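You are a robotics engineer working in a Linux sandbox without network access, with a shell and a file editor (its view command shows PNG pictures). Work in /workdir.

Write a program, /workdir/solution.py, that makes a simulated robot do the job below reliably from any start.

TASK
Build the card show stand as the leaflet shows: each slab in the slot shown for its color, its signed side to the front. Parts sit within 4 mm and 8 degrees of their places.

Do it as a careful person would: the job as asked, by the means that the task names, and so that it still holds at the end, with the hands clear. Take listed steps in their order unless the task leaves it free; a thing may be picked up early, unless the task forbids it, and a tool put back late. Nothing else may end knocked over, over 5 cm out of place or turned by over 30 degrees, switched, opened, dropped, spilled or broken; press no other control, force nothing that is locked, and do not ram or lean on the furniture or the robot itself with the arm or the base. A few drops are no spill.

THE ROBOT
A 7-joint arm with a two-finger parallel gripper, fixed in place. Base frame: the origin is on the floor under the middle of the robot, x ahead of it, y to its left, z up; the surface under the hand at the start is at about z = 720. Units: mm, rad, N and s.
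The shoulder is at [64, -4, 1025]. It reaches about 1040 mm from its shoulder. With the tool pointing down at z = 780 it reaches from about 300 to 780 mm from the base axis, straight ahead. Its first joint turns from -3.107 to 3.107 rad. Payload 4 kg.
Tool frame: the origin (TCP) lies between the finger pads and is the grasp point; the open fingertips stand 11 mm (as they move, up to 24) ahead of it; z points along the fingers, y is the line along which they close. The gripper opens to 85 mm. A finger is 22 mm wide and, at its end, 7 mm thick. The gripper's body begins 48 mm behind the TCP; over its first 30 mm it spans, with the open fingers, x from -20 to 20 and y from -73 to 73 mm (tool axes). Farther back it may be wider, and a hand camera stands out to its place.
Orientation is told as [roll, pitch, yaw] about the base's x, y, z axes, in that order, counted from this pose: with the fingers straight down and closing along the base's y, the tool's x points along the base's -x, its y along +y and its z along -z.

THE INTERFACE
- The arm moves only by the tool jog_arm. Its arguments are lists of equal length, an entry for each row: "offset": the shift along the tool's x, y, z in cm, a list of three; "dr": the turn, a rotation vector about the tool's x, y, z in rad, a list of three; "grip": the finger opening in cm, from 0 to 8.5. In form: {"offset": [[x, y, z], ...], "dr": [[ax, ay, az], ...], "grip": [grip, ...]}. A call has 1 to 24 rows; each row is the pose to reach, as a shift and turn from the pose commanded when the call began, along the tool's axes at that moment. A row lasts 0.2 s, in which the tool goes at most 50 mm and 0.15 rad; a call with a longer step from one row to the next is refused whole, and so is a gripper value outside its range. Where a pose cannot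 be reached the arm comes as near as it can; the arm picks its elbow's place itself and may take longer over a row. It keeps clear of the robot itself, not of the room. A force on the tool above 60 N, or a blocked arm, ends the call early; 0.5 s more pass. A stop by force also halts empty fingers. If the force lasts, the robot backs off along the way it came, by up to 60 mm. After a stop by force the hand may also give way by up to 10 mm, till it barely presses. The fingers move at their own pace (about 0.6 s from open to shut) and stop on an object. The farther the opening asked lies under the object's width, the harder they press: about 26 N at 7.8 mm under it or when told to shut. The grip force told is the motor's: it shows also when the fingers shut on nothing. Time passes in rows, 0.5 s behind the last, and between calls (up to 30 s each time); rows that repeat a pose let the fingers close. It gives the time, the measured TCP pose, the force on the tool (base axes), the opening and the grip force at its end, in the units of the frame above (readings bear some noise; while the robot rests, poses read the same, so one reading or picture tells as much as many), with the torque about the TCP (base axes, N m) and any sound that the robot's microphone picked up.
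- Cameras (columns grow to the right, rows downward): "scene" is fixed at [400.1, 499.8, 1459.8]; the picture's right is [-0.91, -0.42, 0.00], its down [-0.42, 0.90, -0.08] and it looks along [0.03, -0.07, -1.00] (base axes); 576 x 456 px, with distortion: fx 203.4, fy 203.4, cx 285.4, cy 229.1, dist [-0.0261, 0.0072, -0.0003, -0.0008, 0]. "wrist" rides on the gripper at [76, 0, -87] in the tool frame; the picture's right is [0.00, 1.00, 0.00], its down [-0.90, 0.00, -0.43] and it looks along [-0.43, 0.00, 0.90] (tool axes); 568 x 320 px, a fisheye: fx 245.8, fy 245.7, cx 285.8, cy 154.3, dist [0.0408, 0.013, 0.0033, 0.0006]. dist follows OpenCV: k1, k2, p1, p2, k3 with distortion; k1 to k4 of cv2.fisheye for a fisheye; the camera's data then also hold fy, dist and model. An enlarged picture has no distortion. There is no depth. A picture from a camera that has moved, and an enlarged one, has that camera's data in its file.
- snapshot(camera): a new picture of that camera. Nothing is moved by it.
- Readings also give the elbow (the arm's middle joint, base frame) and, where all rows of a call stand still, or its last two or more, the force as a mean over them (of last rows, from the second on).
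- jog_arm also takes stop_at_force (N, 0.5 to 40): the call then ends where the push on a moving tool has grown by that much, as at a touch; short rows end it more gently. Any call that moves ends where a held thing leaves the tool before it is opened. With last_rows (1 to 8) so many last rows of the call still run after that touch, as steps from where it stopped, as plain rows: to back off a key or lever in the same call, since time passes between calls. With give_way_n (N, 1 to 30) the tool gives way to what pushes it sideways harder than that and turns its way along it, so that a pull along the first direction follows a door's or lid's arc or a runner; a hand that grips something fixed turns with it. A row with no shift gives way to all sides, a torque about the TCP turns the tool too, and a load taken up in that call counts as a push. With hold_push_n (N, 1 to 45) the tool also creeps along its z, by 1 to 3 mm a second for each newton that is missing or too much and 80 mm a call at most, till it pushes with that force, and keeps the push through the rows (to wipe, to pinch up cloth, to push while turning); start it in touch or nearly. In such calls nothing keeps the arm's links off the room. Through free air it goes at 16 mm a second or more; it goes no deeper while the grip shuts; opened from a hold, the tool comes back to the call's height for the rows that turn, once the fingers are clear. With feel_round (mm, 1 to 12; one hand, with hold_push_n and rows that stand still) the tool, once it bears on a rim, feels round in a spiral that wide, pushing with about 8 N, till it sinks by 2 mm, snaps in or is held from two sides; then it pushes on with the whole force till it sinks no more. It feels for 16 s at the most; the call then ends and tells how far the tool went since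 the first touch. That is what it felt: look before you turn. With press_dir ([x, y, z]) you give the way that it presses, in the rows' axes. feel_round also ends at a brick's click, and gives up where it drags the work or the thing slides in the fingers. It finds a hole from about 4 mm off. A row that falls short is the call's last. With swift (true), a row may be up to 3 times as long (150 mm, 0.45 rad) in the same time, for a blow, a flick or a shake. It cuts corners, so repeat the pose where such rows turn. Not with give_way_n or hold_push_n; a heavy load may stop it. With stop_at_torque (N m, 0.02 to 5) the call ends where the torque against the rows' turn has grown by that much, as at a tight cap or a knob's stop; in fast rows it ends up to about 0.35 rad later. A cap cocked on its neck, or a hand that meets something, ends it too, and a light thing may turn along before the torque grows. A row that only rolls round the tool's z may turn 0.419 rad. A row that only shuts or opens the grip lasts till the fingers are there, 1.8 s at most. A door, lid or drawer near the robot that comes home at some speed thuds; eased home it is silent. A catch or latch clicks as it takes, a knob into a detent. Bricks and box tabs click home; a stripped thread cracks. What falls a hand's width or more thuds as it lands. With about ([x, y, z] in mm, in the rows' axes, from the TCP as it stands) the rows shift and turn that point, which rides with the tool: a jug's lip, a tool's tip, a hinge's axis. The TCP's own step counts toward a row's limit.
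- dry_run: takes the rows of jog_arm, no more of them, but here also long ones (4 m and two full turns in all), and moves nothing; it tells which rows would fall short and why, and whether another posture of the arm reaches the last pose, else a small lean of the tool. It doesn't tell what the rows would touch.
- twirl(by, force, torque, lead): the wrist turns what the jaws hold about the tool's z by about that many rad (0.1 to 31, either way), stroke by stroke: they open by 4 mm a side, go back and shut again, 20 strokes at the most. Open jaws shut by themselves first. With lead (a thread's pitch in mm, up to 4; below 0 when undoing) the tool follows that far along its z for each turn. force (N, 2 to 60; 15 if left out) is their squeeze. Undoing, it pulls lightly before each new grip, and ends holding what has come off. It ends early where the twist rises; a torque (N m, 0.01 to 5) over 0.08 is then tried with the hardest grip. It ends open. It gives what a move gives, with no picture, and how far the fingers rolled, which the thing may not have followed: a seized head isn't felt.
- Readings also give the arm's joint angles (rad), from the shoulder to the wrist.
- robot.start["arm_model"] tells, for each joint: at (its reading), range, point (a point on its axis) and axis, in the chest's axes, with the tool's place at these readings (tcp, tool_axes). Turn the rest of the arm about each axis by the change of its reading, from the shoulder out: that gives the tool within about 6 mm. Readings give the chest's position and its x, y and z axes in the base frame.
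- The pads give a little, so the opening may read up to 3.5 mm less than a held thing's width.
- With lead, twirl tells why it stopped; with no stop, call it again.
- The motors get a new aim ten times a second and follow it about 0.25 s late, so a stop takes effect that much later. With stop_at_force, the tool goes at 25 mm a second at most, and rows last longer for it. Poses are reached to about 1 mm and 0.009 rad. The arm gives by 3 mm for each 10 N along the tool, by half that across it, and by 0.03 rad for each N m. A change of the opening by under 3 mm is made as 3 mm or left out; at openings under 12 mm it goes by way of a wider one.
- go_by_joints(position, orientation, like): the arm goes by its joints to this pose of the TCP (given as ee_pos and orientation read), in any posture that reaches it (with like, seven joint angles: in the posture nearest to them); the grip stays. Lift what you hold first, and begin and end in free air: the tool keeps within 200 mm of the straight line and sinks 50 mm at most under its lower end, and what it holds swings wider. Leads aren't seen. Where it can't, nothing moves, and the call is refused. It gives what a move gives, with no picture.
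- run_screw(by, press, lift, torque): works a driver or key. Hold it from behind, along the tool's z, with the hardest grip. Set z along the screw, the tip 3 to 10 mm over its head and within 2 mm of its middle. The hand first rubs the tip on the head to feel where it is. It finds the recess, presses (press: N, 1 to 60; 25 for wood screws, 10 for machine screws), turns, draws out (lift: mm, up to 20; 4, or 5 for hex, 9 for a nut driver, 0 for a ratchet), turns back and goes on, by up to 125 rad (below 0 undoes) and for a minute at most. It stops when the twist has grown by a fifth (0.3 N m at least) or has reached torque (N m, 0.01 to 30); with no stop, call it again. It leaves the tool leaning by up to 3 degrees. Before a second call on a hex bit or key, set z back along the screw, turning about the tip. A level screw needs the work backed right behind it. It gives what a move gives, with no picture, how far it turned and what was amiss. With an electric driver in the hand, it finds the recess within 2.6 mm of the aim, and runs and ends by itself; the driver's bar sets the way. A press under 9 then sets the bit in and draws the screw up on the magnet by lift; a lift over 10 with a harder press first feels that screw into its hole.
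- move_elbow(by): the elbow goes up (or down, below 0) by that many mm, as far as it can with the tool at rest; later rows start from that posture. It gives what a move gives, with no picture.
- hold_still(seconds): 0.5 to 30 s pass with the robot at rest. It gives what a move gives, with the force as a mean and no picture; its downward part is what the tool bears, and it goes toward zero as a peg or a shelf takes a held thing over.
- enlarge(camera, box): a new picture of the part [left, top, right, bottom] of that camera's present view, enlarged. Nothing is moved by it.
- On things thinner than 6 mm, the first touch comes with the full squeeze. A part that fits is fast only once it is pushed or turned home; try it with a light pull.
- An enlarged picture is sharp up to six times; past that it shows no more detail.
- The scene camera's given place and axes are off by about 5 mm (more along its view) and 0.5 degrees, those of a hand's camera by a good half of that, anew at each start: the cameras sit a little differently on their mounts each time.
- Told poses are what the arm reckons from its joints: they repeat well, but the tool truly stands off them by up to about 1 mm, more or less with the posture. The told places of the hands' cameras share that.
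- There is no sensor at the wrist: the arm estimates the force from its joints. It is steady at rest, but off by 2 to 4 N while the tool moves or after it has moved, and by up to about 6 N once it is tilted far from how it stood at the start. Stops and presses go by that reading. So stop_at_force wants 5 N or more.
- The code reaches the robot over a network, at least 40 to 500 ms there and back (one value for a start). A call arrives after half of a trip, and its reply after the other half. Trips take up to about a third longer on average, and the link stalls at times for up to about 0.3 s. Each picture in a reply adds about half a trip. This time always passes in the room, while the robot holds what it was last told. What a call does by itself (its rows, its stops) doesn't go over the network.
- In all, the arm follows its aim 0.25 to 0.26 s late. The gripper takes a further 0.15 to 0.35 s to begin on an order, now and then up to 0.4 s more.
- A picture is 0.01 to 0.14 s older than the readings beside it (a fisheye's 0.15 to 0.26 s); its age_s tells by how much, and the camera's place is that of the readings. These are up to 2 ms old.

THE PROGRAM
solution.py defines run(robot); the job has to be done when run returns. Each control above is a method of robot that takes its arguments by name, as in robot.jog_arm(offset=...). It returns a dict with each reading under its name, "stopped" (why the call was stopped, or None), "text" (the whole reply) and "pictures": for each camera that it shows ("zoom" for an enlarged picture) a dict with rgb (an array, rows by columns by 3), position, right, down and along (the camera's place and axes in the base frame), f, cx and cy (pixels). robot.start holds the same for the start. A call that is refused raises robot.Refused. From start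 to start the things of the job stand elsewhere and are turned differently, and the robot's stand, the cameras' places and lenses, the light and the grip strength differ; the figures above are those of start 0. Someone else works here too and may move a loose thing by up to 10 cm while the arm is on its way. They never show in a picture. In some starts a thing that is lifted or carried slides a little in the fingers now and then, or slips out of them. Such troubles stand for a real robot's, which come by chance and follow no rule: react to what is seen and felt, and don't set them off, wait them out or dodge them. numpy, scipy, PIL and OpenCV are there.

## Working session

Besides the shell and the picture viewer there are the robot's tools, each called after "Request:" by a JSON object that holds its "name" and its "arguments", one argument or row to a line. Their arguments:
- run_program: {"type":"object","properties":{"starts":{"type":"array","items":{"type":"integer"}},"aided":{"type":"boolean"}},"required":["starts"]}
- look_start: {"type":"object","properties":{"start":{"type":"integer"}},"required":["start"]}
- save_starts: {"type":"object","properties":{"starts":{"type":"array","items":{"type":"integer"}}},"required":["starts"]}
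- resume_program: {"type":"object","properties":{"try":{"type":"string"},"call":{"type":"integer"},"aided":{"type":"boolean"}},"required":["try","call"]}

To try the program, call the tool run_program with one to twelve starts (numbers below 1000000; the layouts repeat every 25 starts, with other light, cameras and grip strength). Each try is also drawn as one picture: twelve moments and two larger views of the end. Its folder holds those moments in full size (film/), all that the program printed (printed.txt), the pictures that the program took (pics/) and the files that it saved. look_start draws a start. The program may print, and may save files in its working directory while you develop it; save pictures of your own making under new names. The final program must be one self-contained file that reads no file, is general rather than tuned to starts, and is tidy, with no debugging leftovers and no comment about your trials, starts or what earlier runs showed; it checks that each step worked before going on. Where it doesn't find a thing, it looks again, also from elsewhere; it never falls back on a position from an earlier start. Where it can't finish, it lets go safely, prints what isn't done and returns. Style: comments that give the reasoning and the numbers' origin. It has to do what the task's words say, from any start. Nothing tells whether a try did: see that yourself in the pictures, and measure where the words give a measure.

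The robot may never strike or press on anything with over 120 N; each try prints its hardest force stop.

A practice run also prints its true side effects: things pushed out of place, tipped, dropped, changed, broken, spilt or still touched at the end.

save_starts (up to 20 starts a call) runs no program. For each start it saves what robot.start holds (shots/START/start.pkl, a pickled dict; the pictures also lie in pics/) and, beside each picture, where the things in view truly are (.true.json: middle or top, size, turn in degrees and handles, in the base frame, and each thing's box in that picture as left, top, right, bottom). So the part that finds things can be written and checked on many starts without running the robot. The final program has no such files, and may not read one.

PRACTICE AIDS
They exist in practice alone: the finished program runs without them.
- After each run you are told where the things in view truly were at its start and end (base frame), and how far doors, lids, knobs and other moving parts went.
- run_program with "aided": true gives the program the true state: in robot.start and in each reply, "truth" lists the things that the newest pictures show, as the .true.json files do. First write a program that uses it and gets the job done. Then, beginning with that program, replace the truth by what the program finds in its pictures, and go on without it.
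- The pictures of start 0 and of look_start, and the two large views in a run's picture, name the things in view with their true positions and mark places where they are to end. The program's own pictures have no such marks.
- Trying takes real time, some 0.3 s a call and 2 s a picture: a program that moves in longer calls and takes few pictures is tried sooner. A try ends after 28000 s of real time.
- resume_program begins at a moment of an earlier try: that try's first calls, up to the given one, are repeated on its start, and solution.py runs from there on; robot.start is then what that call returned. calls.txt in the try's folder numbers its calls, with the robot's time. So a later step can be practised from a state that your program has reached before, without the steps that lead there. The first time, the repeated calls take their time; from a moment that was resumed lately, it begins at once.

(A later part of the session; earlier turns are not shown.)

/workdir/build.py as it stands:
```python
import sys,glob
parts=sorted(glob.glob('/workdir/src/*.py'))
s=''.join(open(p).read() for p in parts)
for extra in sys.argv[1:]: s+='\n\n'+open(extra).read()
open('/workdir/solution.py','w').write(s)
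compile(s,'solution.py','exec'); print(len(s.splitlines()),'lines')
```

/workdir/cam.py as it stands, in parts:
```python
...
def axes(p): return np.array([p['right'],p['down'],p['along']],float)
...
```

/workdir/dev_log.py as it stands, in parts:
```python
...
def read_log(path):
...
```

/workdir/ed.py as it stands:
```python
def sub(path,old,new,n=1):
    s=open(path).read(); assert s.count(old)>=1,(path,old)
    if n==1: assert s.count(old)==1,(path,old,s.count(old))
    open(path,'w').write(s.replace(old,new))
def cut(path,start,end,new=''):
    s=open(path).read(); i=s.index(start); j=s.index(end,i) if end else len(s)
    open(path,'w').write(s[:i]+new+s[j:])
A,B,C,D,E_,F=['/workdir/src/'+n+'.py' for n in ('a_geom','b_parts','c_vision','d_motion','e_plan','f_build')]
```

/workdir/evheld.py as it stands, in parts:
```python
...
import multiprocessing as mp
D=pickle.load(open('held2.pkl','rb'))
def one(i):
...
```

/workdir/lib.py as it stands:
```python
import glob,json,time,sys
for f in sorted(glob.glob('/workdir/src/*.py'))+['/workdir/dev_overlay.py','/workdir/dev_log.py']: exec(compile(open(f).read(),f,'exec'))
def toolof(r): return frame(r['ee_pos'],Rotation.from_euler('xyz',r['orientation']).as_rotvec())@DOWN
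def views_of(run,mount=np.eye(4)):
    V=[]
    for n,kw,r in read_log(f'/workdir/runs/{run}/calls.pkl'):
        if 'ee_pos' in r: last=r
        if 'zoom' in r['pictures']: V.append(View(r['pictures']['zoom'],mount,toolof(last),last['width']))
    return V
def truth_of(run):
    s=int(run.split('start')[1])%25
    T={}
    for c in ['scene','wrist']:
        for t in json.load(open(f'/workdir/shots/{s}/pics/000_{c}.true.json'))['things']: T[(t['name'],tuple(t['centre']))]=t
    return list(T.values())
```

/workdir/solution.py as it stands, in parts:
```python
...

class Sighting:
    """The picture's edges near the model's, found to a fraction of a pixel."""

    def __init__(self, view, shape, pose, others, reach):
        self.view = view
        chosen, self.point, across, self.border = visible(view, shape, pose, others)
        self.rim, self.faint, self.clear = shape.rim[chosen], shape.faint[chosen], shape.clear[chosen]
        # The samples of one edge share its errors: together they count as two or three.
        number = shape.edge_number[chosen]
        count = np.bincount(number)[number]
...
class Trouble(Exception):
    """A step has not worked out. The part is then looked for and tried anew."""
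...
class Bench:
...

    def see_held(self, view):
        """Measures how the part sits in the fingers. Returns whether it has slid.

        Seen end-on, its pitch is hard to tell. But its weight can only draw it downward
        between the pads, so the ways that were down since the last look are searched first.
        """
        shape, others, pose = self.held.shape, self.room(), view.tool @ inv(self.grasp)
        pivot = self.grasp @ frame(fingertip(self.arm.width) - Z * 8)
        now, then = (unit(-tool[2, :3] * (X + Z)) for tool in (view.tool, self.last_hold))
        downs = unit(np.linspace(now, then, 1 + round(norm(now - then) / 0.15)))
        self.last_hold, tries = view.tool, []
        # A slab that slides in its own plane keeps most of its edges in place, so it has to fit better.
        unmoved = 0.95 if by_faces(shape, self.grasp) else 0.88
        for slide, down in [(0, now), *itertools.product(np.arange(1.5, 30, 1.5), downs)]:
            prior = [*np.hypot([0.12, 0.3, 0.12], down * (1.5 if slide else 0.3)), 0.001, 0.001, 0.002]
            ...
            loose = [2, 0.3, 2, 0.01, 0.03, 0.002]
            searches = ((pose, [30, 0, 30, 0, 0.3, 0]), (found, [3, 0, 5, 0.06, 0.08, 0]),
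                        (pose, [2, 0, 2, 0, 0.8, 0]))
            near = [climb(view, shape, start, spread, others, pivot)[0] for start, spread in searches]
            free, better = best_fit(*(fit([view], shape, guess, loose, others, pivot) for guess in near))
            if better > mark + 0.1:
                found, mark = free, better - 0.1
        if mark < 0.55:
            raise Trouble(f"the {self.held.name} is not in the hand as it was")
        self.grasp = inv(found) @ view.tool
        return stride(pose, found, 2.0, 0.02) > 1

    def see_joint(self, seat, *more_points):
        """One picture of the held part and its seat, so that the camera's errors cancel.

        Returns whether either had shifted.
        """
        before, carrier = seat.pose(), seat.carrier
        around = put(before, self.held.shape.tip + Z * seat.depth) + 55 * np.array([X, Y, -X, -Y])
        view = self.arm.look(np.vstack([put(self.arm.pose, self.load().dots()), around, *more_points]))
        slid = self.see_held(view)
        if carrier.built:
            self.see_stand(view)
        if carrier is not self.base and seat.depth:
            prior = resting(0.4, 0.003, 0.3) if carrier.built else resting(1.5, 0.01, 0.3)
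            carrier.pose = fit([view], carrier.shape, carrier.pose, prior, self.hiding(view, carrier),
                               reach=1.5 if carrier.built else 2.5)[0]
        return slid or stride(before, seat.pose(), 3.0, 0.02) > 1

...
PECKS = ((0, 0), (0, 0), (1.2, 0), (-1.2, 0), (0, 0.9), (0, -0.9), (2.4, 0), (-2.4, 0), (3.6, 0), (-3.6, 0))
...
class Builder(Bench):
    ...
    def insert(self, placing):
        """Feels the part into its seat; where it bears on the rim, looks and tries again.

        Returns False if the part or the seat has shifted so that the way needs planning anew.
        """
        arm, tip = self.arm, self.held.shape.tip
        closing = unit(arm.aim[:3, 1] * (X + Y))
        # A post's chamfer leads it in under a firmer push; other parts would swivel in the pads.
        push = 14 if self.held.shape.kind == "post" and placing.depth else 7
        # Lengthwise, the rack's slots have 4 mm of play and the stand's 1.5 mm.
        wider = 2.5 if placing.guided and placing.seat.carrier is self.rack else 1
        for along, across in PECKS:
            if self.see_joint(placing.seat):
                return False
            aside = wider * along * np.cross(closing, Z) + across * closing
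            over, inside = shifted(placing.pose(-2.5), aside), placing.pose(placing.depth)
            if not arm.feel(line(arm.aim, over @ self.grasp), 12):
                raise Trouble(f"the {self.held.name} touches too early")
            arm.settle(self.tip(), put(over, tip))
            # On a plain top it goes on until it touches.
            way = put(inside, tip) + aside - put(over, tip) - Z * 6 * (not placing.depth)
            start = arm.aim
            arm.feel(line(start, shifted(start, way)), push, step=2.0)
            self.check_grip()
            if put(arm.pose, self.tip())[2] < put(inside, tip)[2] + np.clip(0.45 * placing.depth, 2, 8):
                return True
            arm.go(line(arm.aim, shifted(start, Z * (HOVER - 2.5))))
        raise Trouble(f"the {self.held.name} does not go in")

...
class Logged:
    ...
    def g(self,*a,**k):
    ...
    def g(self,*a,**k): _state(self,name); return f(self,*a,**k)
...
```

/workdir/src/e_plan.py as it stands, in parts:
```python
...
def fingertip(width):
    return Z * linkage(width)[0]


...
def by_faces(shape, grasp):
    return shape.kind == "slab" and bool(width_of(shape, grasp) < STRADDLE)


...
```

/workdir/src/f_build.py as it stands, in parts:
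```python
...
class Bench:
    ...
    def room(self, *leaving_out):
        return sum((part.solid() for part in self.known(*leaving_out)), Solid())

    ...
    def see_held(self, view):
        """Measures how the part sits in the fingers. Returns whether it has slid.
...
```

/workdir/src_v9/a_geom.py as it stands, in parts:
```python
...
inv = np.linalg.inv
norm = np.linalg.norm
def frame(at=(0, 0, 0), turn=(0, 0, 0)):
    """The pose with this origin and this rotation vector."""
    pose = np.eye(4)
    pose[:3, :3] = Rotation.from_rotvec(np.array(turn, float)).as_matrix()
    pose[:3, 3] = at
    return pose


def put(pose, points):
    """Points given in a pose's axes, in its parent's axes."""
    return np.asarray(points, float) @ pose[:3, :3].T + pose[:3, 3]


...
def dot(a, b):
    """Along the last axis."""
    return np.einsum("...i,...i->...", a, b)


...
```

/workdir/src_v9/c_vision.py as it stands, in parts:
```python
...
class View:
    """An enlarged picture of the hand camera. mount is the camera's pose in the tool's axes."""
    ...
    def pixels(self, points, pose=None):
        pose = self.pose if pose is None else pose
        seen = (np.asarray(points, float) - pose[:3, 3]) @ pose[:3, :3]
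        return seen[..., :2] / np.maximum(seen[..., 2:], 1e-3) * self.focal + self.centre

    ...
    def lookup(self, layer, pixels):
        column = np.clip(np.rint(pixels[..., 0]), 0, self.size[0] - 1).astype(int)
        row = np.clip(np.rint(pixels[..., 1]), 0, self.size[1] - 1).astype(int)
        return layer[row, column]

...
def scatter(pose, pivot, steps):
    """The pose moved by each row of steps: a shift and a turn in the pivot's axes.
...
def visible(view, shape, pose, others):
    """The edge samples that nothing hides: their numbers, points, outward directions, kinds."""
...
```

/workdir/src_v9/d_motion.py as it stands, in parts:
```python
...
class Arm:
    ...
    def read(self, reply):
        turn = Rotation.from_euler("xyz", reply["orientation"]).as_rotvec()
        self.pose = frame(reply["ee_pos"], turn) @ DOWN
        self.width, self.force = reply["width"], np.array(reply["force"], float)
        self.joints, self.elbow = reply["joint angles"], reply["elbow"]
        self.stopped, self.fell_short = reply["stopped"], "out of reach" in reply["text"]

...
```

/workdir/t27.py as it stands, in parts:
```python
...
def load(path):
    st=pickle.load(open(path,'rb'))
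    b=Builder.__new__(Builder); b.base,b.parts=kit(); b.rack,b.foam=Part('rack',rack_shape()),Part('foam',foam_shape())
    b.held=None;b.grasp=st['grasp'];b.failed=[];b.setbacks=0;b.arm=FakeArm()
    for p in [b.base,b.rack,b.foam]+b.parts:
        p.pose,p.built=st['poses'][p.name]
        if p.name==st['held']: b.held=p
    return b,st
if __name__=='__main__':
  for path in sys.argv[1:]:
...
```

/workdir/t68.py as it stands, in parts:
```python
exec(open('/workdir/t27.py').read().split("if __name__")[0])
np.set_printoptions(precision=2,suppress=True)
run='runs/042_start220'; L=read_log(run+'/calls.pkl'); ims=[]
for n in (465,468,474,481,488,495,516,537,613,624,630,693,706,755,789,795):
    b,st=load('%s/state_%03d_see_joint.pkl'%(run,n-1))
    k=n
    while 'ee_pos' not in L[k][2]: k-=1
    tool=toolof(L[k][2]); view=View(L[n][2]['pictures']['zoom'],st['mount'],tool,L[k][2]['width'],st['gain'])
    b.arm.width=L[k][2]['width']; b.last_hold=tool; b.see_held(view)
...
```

```bash
cd /workdir && cat > t69.py <<'E'
exec(open('/workdir/t27.py').read().split("if __name__")[0])
import multiprocessing as mp
np.set_printoptions(precision=2,suppress=True)
def end_on(view, shape, pose, pivot, others):
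    chosen, point = visible(view, shape, pose, others)[:2]
    point = point[(np.abs(shape.tangent[chosen, 1]) > 0.9) & (np.abs(point[:, 0]) > 35)]
    slope = norm(gaussian_filter1d(view.tones, 1.2, axis=0, order=1), axis=2)
    slope /= slope + 0.03
    spread = np.array([5, 0, 6, 0, 0.14, 0])
    shares = np.array(list(itertools.product(*(np.linspace(-1, 1, n) if n > 1 else [0] for n in (41, 1, 31, 1, 71, 1)))))
    poses = scatter(pose, pivot, shares * spread)
    seen = view.pixels(point @ poses[:, :3, :3].transpose(0, 2, 1) + poses[:, None, :3, 3])
    raw = view.lookup(slope, seen).mean(1); score = raw - 0.03 * dot(shares, shares)
    k=score.argmax()
    return poses[k], raw[k], raw[dot(shares,shares)<0.006].max(), shares[k]*spread, len(point)
def go(b,view,truth,tag):
    b.see_held(view); sh=b.held.shape; pose=view.tool@inv(b.grasp); pivot=b.grasp@frame(fingertip(b.arm.width)-Z*8)
    t=time.process_time()
    p,s,s0,step,n=end_on(view,sh,pose,pivot,b.room()); T=inv(view.tool)
    foot=(put(T@p,sh.tip)-put(T@pose,sh.tip))[[0,2]]
    e0,e1=((put(T@q,sh.middle)-truth)[[0,2]] if truth is not None else np.full(2,np.nan) for q in (pose,p))
    return tag,n,s0,s,step[[0,2,4]],foot,e0,e1,time.process_time()-t
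def show(r): print('%s n%d %.2f>%.2f step %s foot %s err %s > %s %.1fs'%r)
if __name__=='__main__':
  run='runs/042_start220'; L=read_log(run+'/calls.pkl')
  for n in (465,468,474,481,488,495,516,537,613,624,630,693,706,755,789,795):
    b,st=load('%s/state_%03d_see_joint.pkl'%(run,n-1)); k=n
    while 'ee_pos' not in L[k][2]: k-=1
    tool=toolof(L[k][2]); view=View(L[n][2]['pictures']['zoom'],st['mount'],tool,L[k][2]['width'],st['gain'])
    b.arm.width=L[k][2]['width']; b.last_hold=tool
    T=L[n][2]['truth']; T=T['things'] if isinstance(T,dict) else T
    truth=min((put(inv(tool),t['centre']) for t in T if 'slab' in t['name']),key=norm)
    show(go(b,view,truth,n))
  del L
  D=pickle.load(open('held2.pkl','rb')); R=[]
  for d in D:
    b,st=load(d['path'])
    if d['count']<1 or not by_faces(b.held.shape,b.grasp): continue
    b.arm.width=d['width']; b.last_hold=d['last']
    view=View(d['pic'],st['mount'],d['tool'],d['width'],st['gain'])
    try: r=go(b,view,d['truth'],'%s #%d stops %d'%(d['run'],d['n'],d['stops']))
    except Trouble: continue
    R.append(r)
    if abs(r[5][0])>1.5 or d['stops']: show(r)
  print(len(R),np.percentile([abs(r[5][0]) for r in R],[50,75,90,97]),np.percentile([r[3]-r[2] for r in R],[50,75,90,97]))
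E
timeout 400 python3 t69.py
```

```text
465 n16 0.83>0.84 step [ 0.25 -0.4  -0.  ] foot [-0.18 -0.4 ] err [-0.08 -0.61] > [ 0.01 -1.01] 0.3s
468 n16 0.72>0.85 step [-0.5   0.4  -0.02] foot [-2.71  0.38] err [ 1.82 -2.37] > [ 0.46 -1.98] 0.2s
474 n16 0.72>0.85 step [-0.5   0.4  -0.02] foot [-2.71  0.38] err [ 1.58 -1.65] > [ 0.22 -1.26] 0.2s
481 n16 0.71>0.85 step [-0.5   0.4  -0.02] foot [-3.15  0.37] err [ 1.78 -2.56] > [ 0.26 -2.16] 0.2s
488 n16 0.72>0.85 step [-0.75  0.8  -0.03] foot [-3.84  0.76] err [ 2.68 -2.16] > [ 0.74 -1.37] 0.2s
495 n16 0.72>0.86 step [-1.    1.2  -0.03] foot [-4.09  1.16] err [ 2.43 -1.5 ] > [ 0.25 -0.3 ] 0.2s
516 n16 0.68>0.85 step [-1.    1.2  -0.04] foot [-4.96  1.14] err [ 2.14 -1.79] > [-0.37 -0.6 ] 0.2s
537 n16 0.64>0.86 step [-1.25  1.6  -0.05] foot [-6.51  1.5 ] err [ 3.34 -2.96] > [ 0.09 -1.37] 0.2s
613 n16 0.62>0.86 step [-2.25  2.8  -0.08] foot [-11.31   2.54] err [ 5.48 -3.69] > [-0.12 -0.9 ] 0.2s
624 n16 0.60>0.88 step [-2.    2.8  -0.11] foot [-14.69   2.23] err [ 7.88 -4.78] > [ 0.79 -2.09] 0.2s
630 n16 0.63>0.89 step [-2.    3.6  -0.11] foot [-14.26   3.06] err [ 7.34 -4.93] > [ 0.41 -1.45] 0.2s
693 n16 0.59>0.90 step [-1.75  3.6  -0.12] foot [-14.94   2.92] err [ 7.08 -4.56] > [ 0.01 -1.15] 0.2s
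706 n16 0.35>0.87 step [-3.25  0.    0.01] foot [-1.88 -0.02] err [ 2.68 -0.87] > [-0.02 -0.88] 0.2s
755 n12 0.82>0.85 step [0.   1.2  0.02] foot [2.16 1.18] err [ 0.15 -0.66] > [0.95 0.54] 0.1s
789 n16 0.78>0.80 step [-0.25  0.4  -0.02] foot [-2.1   0.39] err [ 0.15 -0.56] > [-0.86 -0.15] 0.2s
795 n15 0.86>0.86 step [-0.25  0.    0.  ] foot [-0.25  0.  ] err [-0.09 -0.88] > [-0.34 -0.88] 0.2s
026_start100 #320 stops 0 n8 0.79>0.87 step [ 4.    3.6  -0.12] foot [-8.39  2.96] err [1.09 0.07] > [0.57 3.49] 0.1s
026_start100 #389 stops 0 n16 0.71>0.80 step [ 0.    0.8  -0.02] foot [-3.04  0.77] err [-0.67 -0.94] > [-2.08 -0.16] 0.2s
026_start100 #392 stops 0 n16 0.87>0.87 step [ 0.    0.8  -0.02] foot [-2.03  0.78] err [-0.62 -0.61] > [-1.56  0.18] 0.2s
026_start100 #425 stops 0 n16 0.85>0.87 step [0.   0.   0.01] foot [ 1.53 -0.  ] err [-0.43 -0.07] > [ 0.28 -0.07] 0.2s
026_start100 #428 stops 1 n16 0.83>0.85 step [-0.25 -0.4   0.02] foot [ 2.3  -0.41] err [-0.22  0.12] > [ 0.72 -0.28] 0.2s
026_start100 #435 stops 1 n16 0.83>0.83 step [-0.25  0.4   0.  ] foot [-0.25  0.4 ] err [-0.41  0.5 ] > [-0.66  0.9 ] 0.2s
026_start101 #303 stops 0 n8 0.79>0.79 step [-0.25  0.   -0.01] foot [-1.54 -0.  ] err [-0.41  0.12] > [-1.14  0.12] 0.1s
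026_start101 #374 stops 0 n16 0.81>0.82 step [-0.25  0.4  -0.01] foot [-1.58  0.4 ] err [-1.19  0.36] > [-1.95  0.76] 0.2s
026_start101 #414 stops 1 n12 0.86>0.87 step [-0.75  2.8   0.  ] foot [-0.32  2.8 ] err [-0.91  0.33] > [-1.5   3.13] 0.2s
026_start102 #301 stops 0 n8 0.83>0.84 step [-0.5   0.8  -0.01] foot [-1.8   0.79] err [0.03 0.86] > [-0.95  1.66] 0.1s
026_start103 #311 stops 0 n16 0.83>0.84 step [ 0.75 -0.8   0.01] foot [ 2.05 -0.81] err [-0.45 -1.08] > [ 0.78 -1.89] 0.2s
026_start103 #375 stops 0 n16 0.80>0.84 step [-1.    1.2  -0.02] foot [-3.75  1.17] err [ 1.05 -0.6 ] > [-1.07  0.59] 0.1s
026_start103 #412 stops 0 n16 0.80>0.81 step [-0.5   0.4  -0.01] foot [-1.85  0.39] err [ 0.12 -0.93] > [-0.91 -0.53] 0.1s
026_start103 #415 stops 0 n15 0.81>0.83 step [ 0.25 -0.4   0.01] foot [ 1.6  -0.41] err [ 0.41 -0.52] > [ 1.19 -0.92] 0.1s
026_start103 #488 stops 0 n15 0.81>0.82 step [ 0.25 -0.4   0.01] foot [ 1.54 -0.41] err [-0.29 -1.55] > [ 0.44 -1.97] 0.1s
026_start104 #281 stops 0 n12 0.89>0.90 step [0.25 0.8  0.03] foot [3.26 0.76] err [0.08 0.76] > [1.44 1.54] 0.2s
026_start104 #352 stops 0 n16 0.87>0.90 step [0.   0.   0.02] foot [ 2.32 -0.02] err [0.04 1.07] > [1.   1.06] 0.2s
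026_start105 #332 stops 0 n12 0.79>0.82 step [ 0.75 -1.2   0.02] foot [ 2.49 -1.21] err [-0.77  0.68] > [ 0.63 -0.52] 0.1s
026_start106 #303 stops 0 n12 0.87>0.87 step [-0.5   0.4  -0.01] foot [-1.8   0.39] err [ 0.29 -0.26] > [-0.7   0.14] 0.1s
026_start106 #373 stops 0 n14 0.86>0.87 step [-0.5   0.4  -0.02] foot [-2.22  0.56] err [ 0.23 -0.23] > [-0.91  0.24] 0.1s
026_start107 #285 stops 0 n12 0.83>0.84 step [0.25 1.2  0.02] foot [2.41 1.17] err [-0.34  0.86] > [0.71 2.05] 0.1s
026_start107 #317 stops 0 n12 0.78>0.84 step [-0.25 -3.2  -0.05] foot [-5.5  -1.08] err [0.67 0.28] > [-1.54 -2.09] 0.1s
026_start107 #351 stops 0 n16 0.84>0.85 step [-0.5   0.8  -0.01] foot [-1.86  0.8 ] err [-0.37  0.07] > [-1.41  0.87] 0.2s
026_start107 #354 stops 0 n16 0.80>0.83 step [-0.25  0.4  -0.02] foot [-2.14  0.39] err [-0.12  0.99] > [-1.18  1.39] 0.1s
026_start107 #357 stops 0 n16 0.79>0.82 step [-0.5   0.8  -0.02] foot [-2.39  0.79] err [ 0.11 -0.03] > [-1.19  0.77] 0.1s
026_start107 #394 stops 0 n13 0.81>0.82 step [ 0.5  -0.8   0.01] foot [ 1.81 -1.23] err [-0.53  0.51] > [ 0.51 -0.47] 0.1s
026_start107 #426 stops 1 n12 0.80>0.82 step [0.25 0.   0.02] foot [ 1.96 -0.2 ] err [-0.6   0.02] > [ 0.28 -0.05] 0.1s
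026_start107 #433 stops 0 n12 0.84>0.86 step [ 0.25 -0.4   0.02] foot [ 1.96 -0.6 ] err [-1.15  0.2 ] > [-0.27 -0.28] 0.1s
026_start108 #285 stops 0 n16 0.81>0.82 step [ 0.   -0.4   0.02] foot [ 2.02 -0.41] err [-0.43  0.15] > [ 0.51 -0.25] 0.1s
026_start108 #321 stops 0 n16 0.77>0.77 step [-0.25  0.4  -0.02] foot [-2.03  0.38] err [-0.13  0.61] > [-1.08  1.01] 0.1s
026_start108 #324 stops 0 n12 0.83>0.84 step [ 0.25 -0.4   0.01] foot [ 1.59 -0.4 ] err [-0.08 -0.02] > [ 0.69 -0.42] 0.1s
026_start108 #357 stops 0 n16 0.84>0.86 step [ 0.25 -0.4   0.01] foot [ 1.55 -0.42] err [0.45 0.25] > [ 1.18 -0.16] 0.2s
026_start108 #393 stops 0 n16 0.81>0.81 step [-0.25  0.4  -0.02] foot [-2.5   0.38] err [-0.05 -0.2 ] > [-1.19  0.2 ] 0.1s
026_start108 #396 stops 0 n16 0.81>0.83 step [ 0.75 -1.2   0.01] foot [ 2.1  -1.21] err [0.01 0.37] > [ 1.3  -0.83] 0.1s
026_start108 #432 stops 0 n12 0.81>0.82 step [0.   0.8  0.02] foot [2.17 0.79] err [-0.26  0.57] > [0.55 1.38] 0.1s
026_start109 #315 stops 0 n16 0.81>0.84 step [-0.25  0.4  -0.01] foot [-1.59  0.4 ] err [-0.67 -0.45] > [-1.45 -0.05] 0.2s
026_start109 #318 stops 0 n12 0.85>0.85 step [-0.25  0.4  -0.01] foot [-1.59  0.4 ] err [-0.72 -0.09] > [-1.5   0.31] 0.1s
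026_start109 #463 stops 0 n16 0.77>0.81 step [ 0.25  0.4  -0.02] foot [-2.04  0.39] err [-0.41  0.  ] > [-1.09  0.4 ] 0.2s
026_start109 #469 stops 0 n16 0.77>0.79 step [ 0.25  0.4  -0.02] foot [-2.17  0.39] err [-0.15 -0.33] > [-0.97  0.07] 0.2s
026_start111 #478 stops 0 n16 0.76>0.77 step [-0.25  0.4  -0.02] foot [-2.48  0.4 ] err [0.16 0.16] > [-0.97  0.57] 0.2s
026_start111 #481 stops 0 n16 0.83>0.86 step [ 0.25 -0.4   0.01] foot [ 1.59 -0.42] err [-0.14 -0.15] > [ 0.63 -0.57] 0.1s
027_start125 #370 stops 0 n8 0.78>0.80 step [-0.25  0.   -0.01] foot [-1.54 -0.01] err [ 0.2  -1.51] > [-0.53 -1.52] 0.1s
027_start125 #633 stops 0 n16 0.73>0.79 step [-0.75  0.8  -0.02] foot [-3.02  0.78] err [ 0.47 -0.64] > [-1.19  0.16] 0.1s
027_start126 #391 stops 0 n12 0.80>0.80 step [-0.5   0.8  -0.01] foot [-1.8  0.8] err [-0.41 -0.29] > [-1.4   0.51] 0.1s
027_start127 #678 stops 0 n13 0.86>0.87 step [-0.75  0.8  -0.02] foot [-2.87  1.23] err [-0.12 -0.16] > [-1.65  0.81] 0.1s
027_start128 #576 stops 0 n12 0.84>0.85 step [0.   0.8  0.02] foot [1.73 0.79] err [-0.37 -0.03] > [0.27 0.77] 0.1s
027_start128 #611 stops 0 n12 0.86>0.88 step [0.25 0.   0.01] foot [ 1.58 -0.02] err [ 0.71 -0.83] > [ 1.47 -0.85] 0.1s
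027_start128 #1011 stops 0 n12 0.79>0.81 step [0.   0.4  0.02] foot [1.74 0.38] err [-0.4  -0.27] > [0.25 0.12] 0.1s
027_start129 #400 stops 0 n16 0.89>0.89 step [ 0.25 -0.4   0.02] foot [ 1.98 -0.42] err [ 0.43 -0.12] > [ 1.32 -0.53] 0.2s
027_start129 #467 stops 0 n16 0.86>0.89 step [0.   0.   0.02] foot [ 2.32 -0.02] err [0.71 0.13] > [1.67 0.13] 0.1s
027_start131 #462 stops 0 n16 0.81>0.86 step [ 0.   -0.8   0.02] foot [ 2.21 -0.81] err [-0.63  0.67] > [ 0.49 -0.13] 0.2s
027_start131 #465 stops 1 n16 0.81>0.83 step [-0.25  0.    0.02] foot [ 1.96 -0.01] err [-1.05  0.37] > [-0.18  0.37] 0.1s
027_start131 #472 stops 1 n16 0.80>0.83 step [-0.25  0.    0.01] foot [ 1.41 -0.  ] err [-1.04  0.52] > [-0.45  0.52] 0.1s
027_start131 #512 stops 0 n16 0.88>0.89 step [ 0.75 -0.8   0.01] foot [ 1.72 -0.8 ] err [-0.29  0.07] > [ 0.88 -0.73] 0.1s
027_start132 #394 stops 0 n12 0.78>0.83 step [-1.   -1.2  -0.04] foot [-5.01  0.44] err [0.05 0.03] > [-2.43 -0.53] 0.1s
027_start132 #688 stops 0 n16 0.83>0.84 step [-0.5   0.8  -0.02] foot [-2.22  0.79] err [-0.11 -0.18] > [-1.24  0.61] 0.2s
027_start132 #757 stops 0 n12 0.83>0.84 step [0.5  0.4  0.03] foot [3.51 0.37] err [ 0.01 -0.42] > [ 1.61 -0.03] 0.1s
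027_start133 #389 stops 0 n12 0.81>0.83 step [0.25 0.   0.02] foot [ 1.98 -0.02] err [-0.31  0.46] > [0.58 0.46] 0.1s
027_start133 #725 stops 0 n16 0.84>0.85 step [ 0.75 -1.2   0.01] foot [ 2.17 -1.2 ] err [-0.36 -0.08] > [ 1.   -1.28] 0.1s
027_start133 #757 stops 0 n12 0.84>0.86 step [0.   0.8  0.02] foot [2.15 0.79] err [0.72 0.28] > [1.51 1.07] 0.1s
027_start135 #533 stops 0 n12 0.82>0.82 step [-0.25  0.4  -0.01] foot [-1.55  0.39] err [ 0.94 -0.17] > [0.21 0.22] 0.1s
027_start135 #605 stops 0 n12 0.86>0.87 step [-0.5   0.8  -0.01] foot [-1.8   0.79] err [ 0.72 -0.03] > [-0.26  0.77] 0.1s
027_start136 #627 stops 0 n12 0.80>0.84 step [ 0.75 -1.6   0.01] foot [ 2.04 -1.6 ] err [-0.05 -1.13] > [ 1.18 -2.73] 0.1s
027_start136 #664 stops 0 n11 0.83>0.86 step [0.25 0.4  0.02] foot [2.4  0.39] err [ 0.58 -1.45] > [ 1.62 -1.04] 0.1s
033_start150 #401 stops 0 n8 0.76>0.77 step [-0.25 -0.4  -0.02] foot [-1.97 -0.42] err [ 0.22 -0.72] > [-0.66 -1.12] 0.1s
033_start150 #505 stops 0 n16 0.81>0.86 step [ 0.    0.4  -0.02] foot [-2.21  0.38] err [-0.1  -0.17] > [-0.95  0.23] 0.2s
033_start151 #513 stops 1 n12 0.80>0.81 step [-0.25  0.4  -0.01] foot [-1.54  0.39] err [-1.34 -0.45] > [-2.06 -0.06] 0.1s
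033_start151 #520 stops 0 n12 0.81>0.87 step [ 4.75 -0.4  -0.14] foot [-9.83 -1.43] err [-1.14 -0.36] > [-1.75 -1.17] 0.1s
033_start153 #447 stops 0 n12 0.80>0.82 step [0.25 0.4  0.02] foot [2.41 0.38] err [ 0.04 -0.48] > [ 1.08 -0.09] 0.1s
033_start153 #521 stops 0 n12 0.84>0.85 step [0.   0.4  0.02] foot [2.17 0.37] err [ 0.11 -0.02] > [0.92 0.38] 0.2s
033_start153 #555 stops 0 n12 0.82>0.82 step [-0.25  1.6   0.02] foot [1.9  1.58] err [-0.28  0.33] > [0.26 1.92] 0.1s
033_start153 #584 stops 0 n12 0.83>0.84 step [ 0.5  -0.4   0.02] foot [ 2.66 -0.42] err [ 0.49 -0.41] > [ 1.79 -0.82] 0.1s
033_start154 #399 stops 0 n12 0.85>0.88 step [0.   0.   0.02] foot [ 1.73 -0.01] err [0.69 0.28] > [1.33 0.28] 0.1s
033_start154 #557 stops 0 n12 0.87>0.87 step [0.25 0.4  0.03] foot [3.28 0.36] err [0.46 0.98] > [1.84 1.36] 0.2s
033_start155 #702 stops 0 n16 0.83>0.90 step [-4.75  4.4  -0.13] foot [-18.83   0.77] err [0.51 0.03] > [-9.93  3.09] 0.2s
033_start157 #519 stops 0 n16 0.85>0.86 step [ 0.5  -0.4   0.02] foot [ 2.24 -0.42] err [-0.74  0.3 ] > [ 0.41 -0.11] 0.2s
033_start157 #866 stops 1 n16 0.76>0.80 step [-0.5   0.8  -0.01] foot [-1.79  0.96] err [-0.45 -0.18] > [-1.43  0.68] 0.2s
033_start157 #902 stops 0 n16 0.63>0.79 step [-0.75  1.6  -0.05] foot [-6.61  1.59] err [ 2.02 -0.99] > [-1.05  0.6 ] 0.2s
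033_start157 #905 stops 1 n16 0.73>0.83 step [-0.5   1.6  -0.04] foot [-5.    1.62] err [ 1.91 -0.81] > [-0.38  0.8 ] 0.2s
033_start157 #912 stops 1 n16 0.76>0.87 step [-0.5   1.6  -0.04] foot [-4.55  1.63] err [ 2.38 -0.87] > [0.28 0.75] 0.2s
033_start157 #919 stops 1 n16 0.70>0.87 step [-0.75  1.6  -0.04] foot [-5.25  1.62] err [ 1.92 -0.94] > [-0.61  0.67] 0.2s
033_start157 #1278 stops 1 n16 0.81>0.82 step [-0.25  0.8  -0.01] foot [-1.13  1.1 ] err [-0.27 -0.38] > [-0.88  0.55] 0.2s
033_start158 #332 stops 0 n12 0.81>0.83 step [0.25 0.8  0.02] foot [2.38 0.78] err [ 0.05 -0.28] > [1.07 0.52] 0.2s
033_start158 #401 stops 0 n16 0.85>0.87 step [ 0.25 -0.4   0.01] foot [ 1.55 -0.39] err [-0.06 -0.03] > [ 0.67 -0.42] 0.1s
033_start158 #437 stops 0 n15 0.79>0.82 step [ 0.75 -0.8   0.01] foot [ 2.04 -0.81] err [ 0.03 -0.18] > [ 1.25 -0.99] 0.2s
033_start158 #856 stops 0 n14 0.77>0.81 step [ 0.5  -1.6   0.03] foot [ 3.92 -1.66] err [-0.61 -0.37] > [ 1.41 -2.  ] 0.1s
033_start159 #455 stops 0 n8 0.82>0.83 step [-0.5   0.8  -0.01] foot [-1.79  0.8 ] err [ 0.48 -0.19] > [-0.5   0.61] 0.1s
033_start160 #371 stops 0 n12 0.80>0.81 step [-0.5   0.8  -0.02] foot [-2.23  0.8 ] err [-0.09  0.  ] > [-1.23  0.8 ] 0.1s
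033_start160 #609 stops 0 n16 0.83>0.83 step [-0.25  0.4  -0.01] foot [-1.54  0.4 ] err [-0.27 -0.28] > [-1.    0.12] 0.2s
033_start161 #316 stops 0 n16 0.84>0.85 step [ 0.5  -0.8   0.01] foot [ 1.82 -0.81] err [0.64 0.87] > [1.65 0.07] 0.2s
033_start161 #483 stops 0 n16 0.82>0.83 step [-0.25  0.4  -0.02] foot [-2.08  0.39] err [0.01 0.51] > [-0.98  0.91] 0.2s
033_start161 #515 stops 0 n14 0.83>0.84 step [ 1.25 -1.6   0.04] foot [ 5.56 -1.71] err [-0.2   0.65] > [ 2.64 -0.99] 0.2s
035_start175 #413 stops 0 n8 0.78>0.79 step [-0.25 -0.4  -0.02] foot [-2.4  -0.41] err [ 0.09 -0.  ] > [-0.95 -0.41] 0.1s
035_start175 #545 stops 1 n16 0.85>0.86 step [-0.25  0.4   0.  ] foot [-0.25  0.4 ] err [0.11 0.59] > [-0.14  0.99] 0.2s
035_start176 #360 stops 0 n8 0.77>0.81 step [-0.25  0.4  -0.01] foot [-1.55  0.39] err [ 0.29 -0.19] > [-0.44  0.21] 0.1s
035_start177 #503 stops 0 n14 0.84>0.85 step [-0.5   0.8  -0.01] foot [-1.87  1.09] err [-1.73 -0.11] > [-2.79  0.81] 0.2s
035_start178 #413 stops 0 n12 0.81>0.84 step [0.25 0.4  0.02] foot [2.86 0.38] err [-0.91  0.3 ] > [0.32 0.69] 0.2s
035_start178 #719 stops 0 n8 0.80>0.87 step [ 4.75  2.4  -0.1 ] foot [-6.09  1.89] err [-0.88  0.26] > [-0.19  2.46] 0.1s
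035_start178 #786 stops 0 n12 0.81>0.82 step [-0.5   2.    0.02] foot [2.08 1.98] err [-1.08  0.79] > [-0.63  2.79] 0.1s
035_start178 #1037 stops 1 n16 0.71>0.80 step [-1.25  1.6  -0.03] foot [-4.81  1.55] err [ 1.56 -0.94] > [-1.07  0.65] 0.2s
035_start178 #1044 stops 1 n16 0.68>0.79 step [-1.    1.6  -0.05] foot [-6.3   1.49] err [ 2.16 -1.66] > [-0.88 -0.09] 0.2s
035_start178 #1050 stops 1 n16 0.67>0.80 step [-1.25  1.6  -0.04] foot [-5.67  1.52] err [ 1.77 -1.61] > [-1.18 -0.04] 0.2s
035_start178 #1057 stops 1 n16 0.68>0.80 step [-1.    1.2  -0.04] foot [-5.42  1.12] err [ 2.71 -1.27] > [ 0.01 -0.09] 0.2s
035_start178 #1392 stops 0 n12 0.82>0.83 step [-0.25  1.6   0.03] foot [2.75 1.55] err [-0.54  0.61] > [0.3  2.18] 0.1s
035_start179 #379 stops 0 n12 0.88>0.90 step [0.25 0.   0.02] foot [ 1.98 -0.01] err [ 0.28 -0.86] > [ 1.17 -0.86] 0.1s
035_start179 #454 stops 0 n16 0.85>0.87 step [ 0.75 -0.8   0.02] foot [ 2.44 -1.17] err [ 0.28 -0.47] > [ 1.66 -1.42] 0.2s
035_start180 #344 stops 0 n8 0.81>0.82 step [-0.25  0.   -0.01] foot [-1.55 -0.01] err [-0.13 -0.13] > [-0.87 -0.13] 0.1s
035_start181 #338 stops 0 n8 0.82>0.83 step [-0.75  0.8  -0.01] foot [-2.04  0.79] err [-1.38 -0.06] > [-2.61  0.74] 0.1s
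035_start182 #350 stops 0 n12 0.83>0.83 step [-0.75  0.8  -0.02] foot [-2.45  1.13] err [0.47 0.26] > [-0.91  1.18] 0.2s
035_start182 #469 stops 0 n13 0.82>0.83 step [ 0.5  -0.4   0.01] foot [ 1.74 -0.8 ] err [0.64 0.58] > [1.6  0.03] 0.1s
035_start182 #504 stops 0 n16 0.85>0.86 step [ 1.   -1.2   0.02] foot [ 3.15 -1.44] err [0.9  0.32] > [ 2.69 -0.98] 0.2s
035_start183 #362 stops 0 n16 0.84>0.85 step [ 0.5  -0.8   0.02] foot [ 2.22 -0.82] err [-0.35 -0.64] > [ 0.78 -1.45] 0.2s
035_start183 #464 stops 0 n16 0.79>0.83 step [ 0.25 -0.4   0.01] foot [ 1.54 -0.41] err [-0.26 -0.44] > [ 0.47 -0.85] 0.2s
035_start183 #499 stops 0 n16 0.84>0.86 step [ 0.75 -0.8   0.02] foot [ 2.92 -0.81] err [-0.39 -0.72] > [ 1.17 -1.52] 0.2s
035_start183 #708 stops 0 n12 0.85>0.86 step [-0.25  0.8  -0.03] foot [-3.72  0.77] err [-0.21 -0.15] > [-2.02  0.63] 0.1s
035_start184 #358 stops 0 n12 0.83>0.84 step [-0.25  0.4  -0.01] foot [-1.58  0.39] err [-0.07 -1.41] > [-0.83 -1.01] 0.1s
035_start184 #607 stops 0 n16 0.72>0.81 step [-1.5   0.8  -0.01] foot [-2.85  0.79] err [ 0.76 -2.64] > [-1.28 -1.84] 0.2s
035_start185 #342 stops 0 n16 0.84>0.84 step [ 0.25 -0.8   0.01] foot [ 1.89 -0.82] err [0.24 1.05] > [1.31 0.24] 0.2s
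035_start185 #377 stops 0 n8 0.80>0.80 step [-0.25  0.   -0.01] foot [-1.54 -0.  ] err [0.05 0.04] > [-0.67  0.04] 0.1s
035_start185 #485 stops 1 n16 0.83>0.87 step [ 0.25 -0.8   0.01] foot [ 1.84 -0.81] err [-0.91  0.76] > [ 0.11 -0.04] 0.2s
035_start185 #492 stops 1 n16 0.81>0.84 step [-0.25  0.4   0.01] foot [1.34 0.4 ] err [-0.81  1.28] > [-0.28  1.68] 0.2s
035_start185 #499 stops 1 n16 0.82>0.86 step [ 0.   -0.8   0.02] foot [ 2.65 -0.82] err [-1.19  0.66] > [ 0.09 -0.14] 0.2s
035_start185 #622 stops 1 n8 0.58>0.92 step [ 1.    1.6  -0.04] foot [-3.62 -0.1 ] err [ 1.64 -0.4 ] > [0.23 1.08] 0.1s
035_start185 #626 stops 1 n8 0.59>0.92 step [ 0.75  2.   -0.04] foot [-3.41  0.48] err [ 1.32 -0.64] > [-0.09  1.25] 0.1s
035_start185 #631 stops 1 n8 0.61>0.92 step [ 1.    1.6  -0.04] foot [-3.62 -0.1 ] err [ 2.12 -0.99] > [0.71 0.49] 0.1s
035_start185 #638 stops 1 n8 0.58>0.92 step [ 0.75  2.   -0.04] foot [-3.41  0.48] err [ 1.45 -1.2 ] > [0.04 0.69] 0.1s
035_start186 #490 stops 0 n16 0.85>0.86 step [ 0.75 -1.2   0.02] foot [ 2.48 -1.22] err [0.27 0.03] > [ 1.66 -1.18] 0.2s
035_start186 #525 stops 0 n16 0.79>0.80 step [-0.5   0.4  -0.02] foot [-2.29  0.39] err [-0.17  0.5 ] > [-1.37  0.9 ] 0.2s
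035_start186 #567 stops 0 n16 0.83>0.83 step [ 0.25 -0.8   0.02] foot [ 2.52 -0.82] err [ 0.06 -0.21] > [ 1.23 -1.01] 0.2s
035_start186 #686 stops 0 n16 0.82>0.85 step [ 0.75 -1.2   0.02] foot [ 2.48 -1.22] err [-0.58  0.8 ] > [ 0.82 -0.41] 0.1s
343 [0.75 1.88 2.62 5.18] [0.01 0.02 0.04 0.1 ]
```

```bash
cd /workdir && python3 - <<'E'
exec(open('ed.py').read())
sub(C,'''class Sighting:
''','''def end_on(view, shape, pose, others, pivot):
    """The pose of a slab that is seen end-on and may have swivelled between the pads.

    Its long edges then stay where they are in the picture, so only the short ones
    across its corners tell. The pivot has the tool's axes.
    """
    chosen, point = visible(view, shape, pose, others)[:2]
    point = point[(np.abs(shape.tangent[chosen, 1]) > 0.9) & (np.abs(point[:, 0]) > shape.half[0] - 5)]
    if len(point) < 8:
        return pose
    slope = norm(gaussian_filter1d(view.tones, 1.2, axis=0, order=1), axis=2)
    # Up to 6 mm and 8 degrees, in steps that move a corner by about a pixel.
    shares = np.mgrid[-1:1:41j, 0:1, -1:1:31j, 0:1, -1:1:71j, 0:1].reshape(6, -1).T
    poses, far = scatter(pose, pivot, shares * [5, 0, 6, 0, 0.14, 0]), dot(shares, shares)
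    seen = view.pixels(point @ poses[:, :3, :3].transpose(0, 2, 1) + poses[:, None, :3, 3])
    score = view.lookup(slope / (slope + 0.03), seen).mean(1)
    best = np.argmax(score - 0.03 * far)
    # An edge that is missed costs about 0.15; stray edges nearby gain up to half of that.
    return poses[best] if score[best] > score[far < 0.006].max() + 0.08 else pose


class Sighting:
''')
sub(F,'''    def see_held(self, view):
        """Measures how the part sits in the fingers. Returns whether it has slid.

        Seen end-on, its pitch is hard to tell. But its weight can only draw it downward
        between the pads, so the ways that were down since the last look are searched first.
        """
''','''    def see_held(self, view, blocked):
        """Measures how the part sits in the fingers. Returns whether it has slid.

        Seen end-on, its pitch is hard to tell. But its weight can only draw it downward
        between the pads, so the ways that were down since the last look are searched first.
        blocked: it has just borne on a rim, which is a sign of a swivel, and may cause one.
        """
''')
sub(F,'''            raise Trouble(f"the {self.held.name} is not in the hand as it was")
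''','''            raise Trouble(f"the {self.held.name} is not in the hand as it was")
        if blocked and by_faces(shape, self.grasp):
            found = end_on(view, shape, found, others, pivot)
''')
sub(F,'''    def see_joint(self, seat, *more_points):
''','''    def see_joint(self, seat, *more_points, blocked=False):
''')
sub(F,'''        slid = self.see_held(view)
''','''        slid = self.see_held(view, blocked)
''')
sub(F,'''        for along, across in PECKS:
            if self.see_joint(placing.seat):
''','''        for number, (along, across) in enumerate(PECKS):
            if self.see_joint(placing.seat, blocked=number > 0):
''')
E
cat > t70.py <<'E'
exec(open('/workdir/t27.py').read().split("if __name__")[0])
np.set_printoptions(precision=2,suppress=True)
run='runs/042_start220'; L=read_log(run+'/calls.pkl'); g=None
# chained: the grasp is carried from look to look, as in a run
for n,blocked in ((474,0),(481,1),(488,0),(495,0),(495,1),(516,1),(537,0),(537,1),(613,1),(624,0),(630,0),(637,1),(693,1),(706,0),(709,1),(755,2),(795,2)):
    b,st=load('%s/state_%03d_see_joint.pkl'%(run,n-1)); k=n
    while 'ee_pos' not in L[k][2]: k-=1
    tool=toolof(L[k][2]); view=View(L[n][2]['pictures']['zoom'],st['mount'],tool,L[k][2]['width'],st['gain'])
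    b.arm.width=L[k][2]['width']; b.last_hold=tool
    if g is not None and blocked<2: b.grasp=g
    T=L[n][2]['truth']; T=T['things'] if isinstance(T,dict) else T
    truth=min((put(inv(tool),t['centre']) for t in T if 'slab' in t['name']),key=norm)
    t=time.process_time(); slid=b.see_held(view,blocked); g=b.grasp
    print(n,blocked,slid,put(inv(g),b.held.shape.middle)-truth,g[:3,2],'%.1f'%(time.process_time()-t))
E
python3 t70.py; python3 build.py; awk 'length>110' solution.py
```

```text
474 0 False [ 1.58  0.22 -1.65] [-0.  0. -1.] 0.0
481 1 True [ 0.26  0.03 -2.17] [-0.02  0.   -1.  ] 0.3
488 0 False [ 1.14  0.11 -1.39] [-0.02  0.   -1.  ] 0.0
495 0 False [ 0.85  0.27 -0.65] [-0.03  0.   -1.  ] 0.0
495 1 False [ 0.85  0.24 -0.64] [-0.03  0.   -1.  ] 0.1
516 1 False [ 0.49  0.06 -0.84] [-0.03  0.   -1.  ] 0.1
537 0 False [ 1.51  0.26 -1.86] [-0.03  0.   -1.  ] 0.0
537 1 True [ 0.09  0.25 -1.21] [-0.05  0.   -1.  ] 0.1
613 1 True [-0.02  0.44 -0.91] [-0.09  0.   -1.  ] 0.4
624 0 True [ 2.37 -0.11 -1.93] [-0.09  0.   -1.  ] 0.3
630 0 False [ 1.97  0.65 -2.15] [-0.09  0.   -1.  ] 0.0
637 1 True [-0.17  0.09 -2.15] [-0.11  0.   -0.99] 0.2
693 1 False [ 0.25  0.17 -1.32] [-0.11  0.   -0.99] 0.2
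706 0 False [-4.15 -0.17  2.32] [-0.11  0.01 -0.99] 0.3
709 1 True [-0.87  0.07 -0.81] [ 0.    0.01 -1.  ] 0.5
755 2 False [ 0.15  0.11 -0.66] [ 0.  0. -1.] 0.1
795 2 False [-0.09  0.59 -0.88] [-0.  0. -1.] 0.1
2548 lines
```

```bash
cd /workdir && python3 build.py && cp solution.py solution_v10.py && cp -r src src_v10 && python3 -m pyflakes solution.py 2>/dev/null; grep -n "open(\|import os\|pickle\|truth" solution.py
```

```text
2548 lines
```

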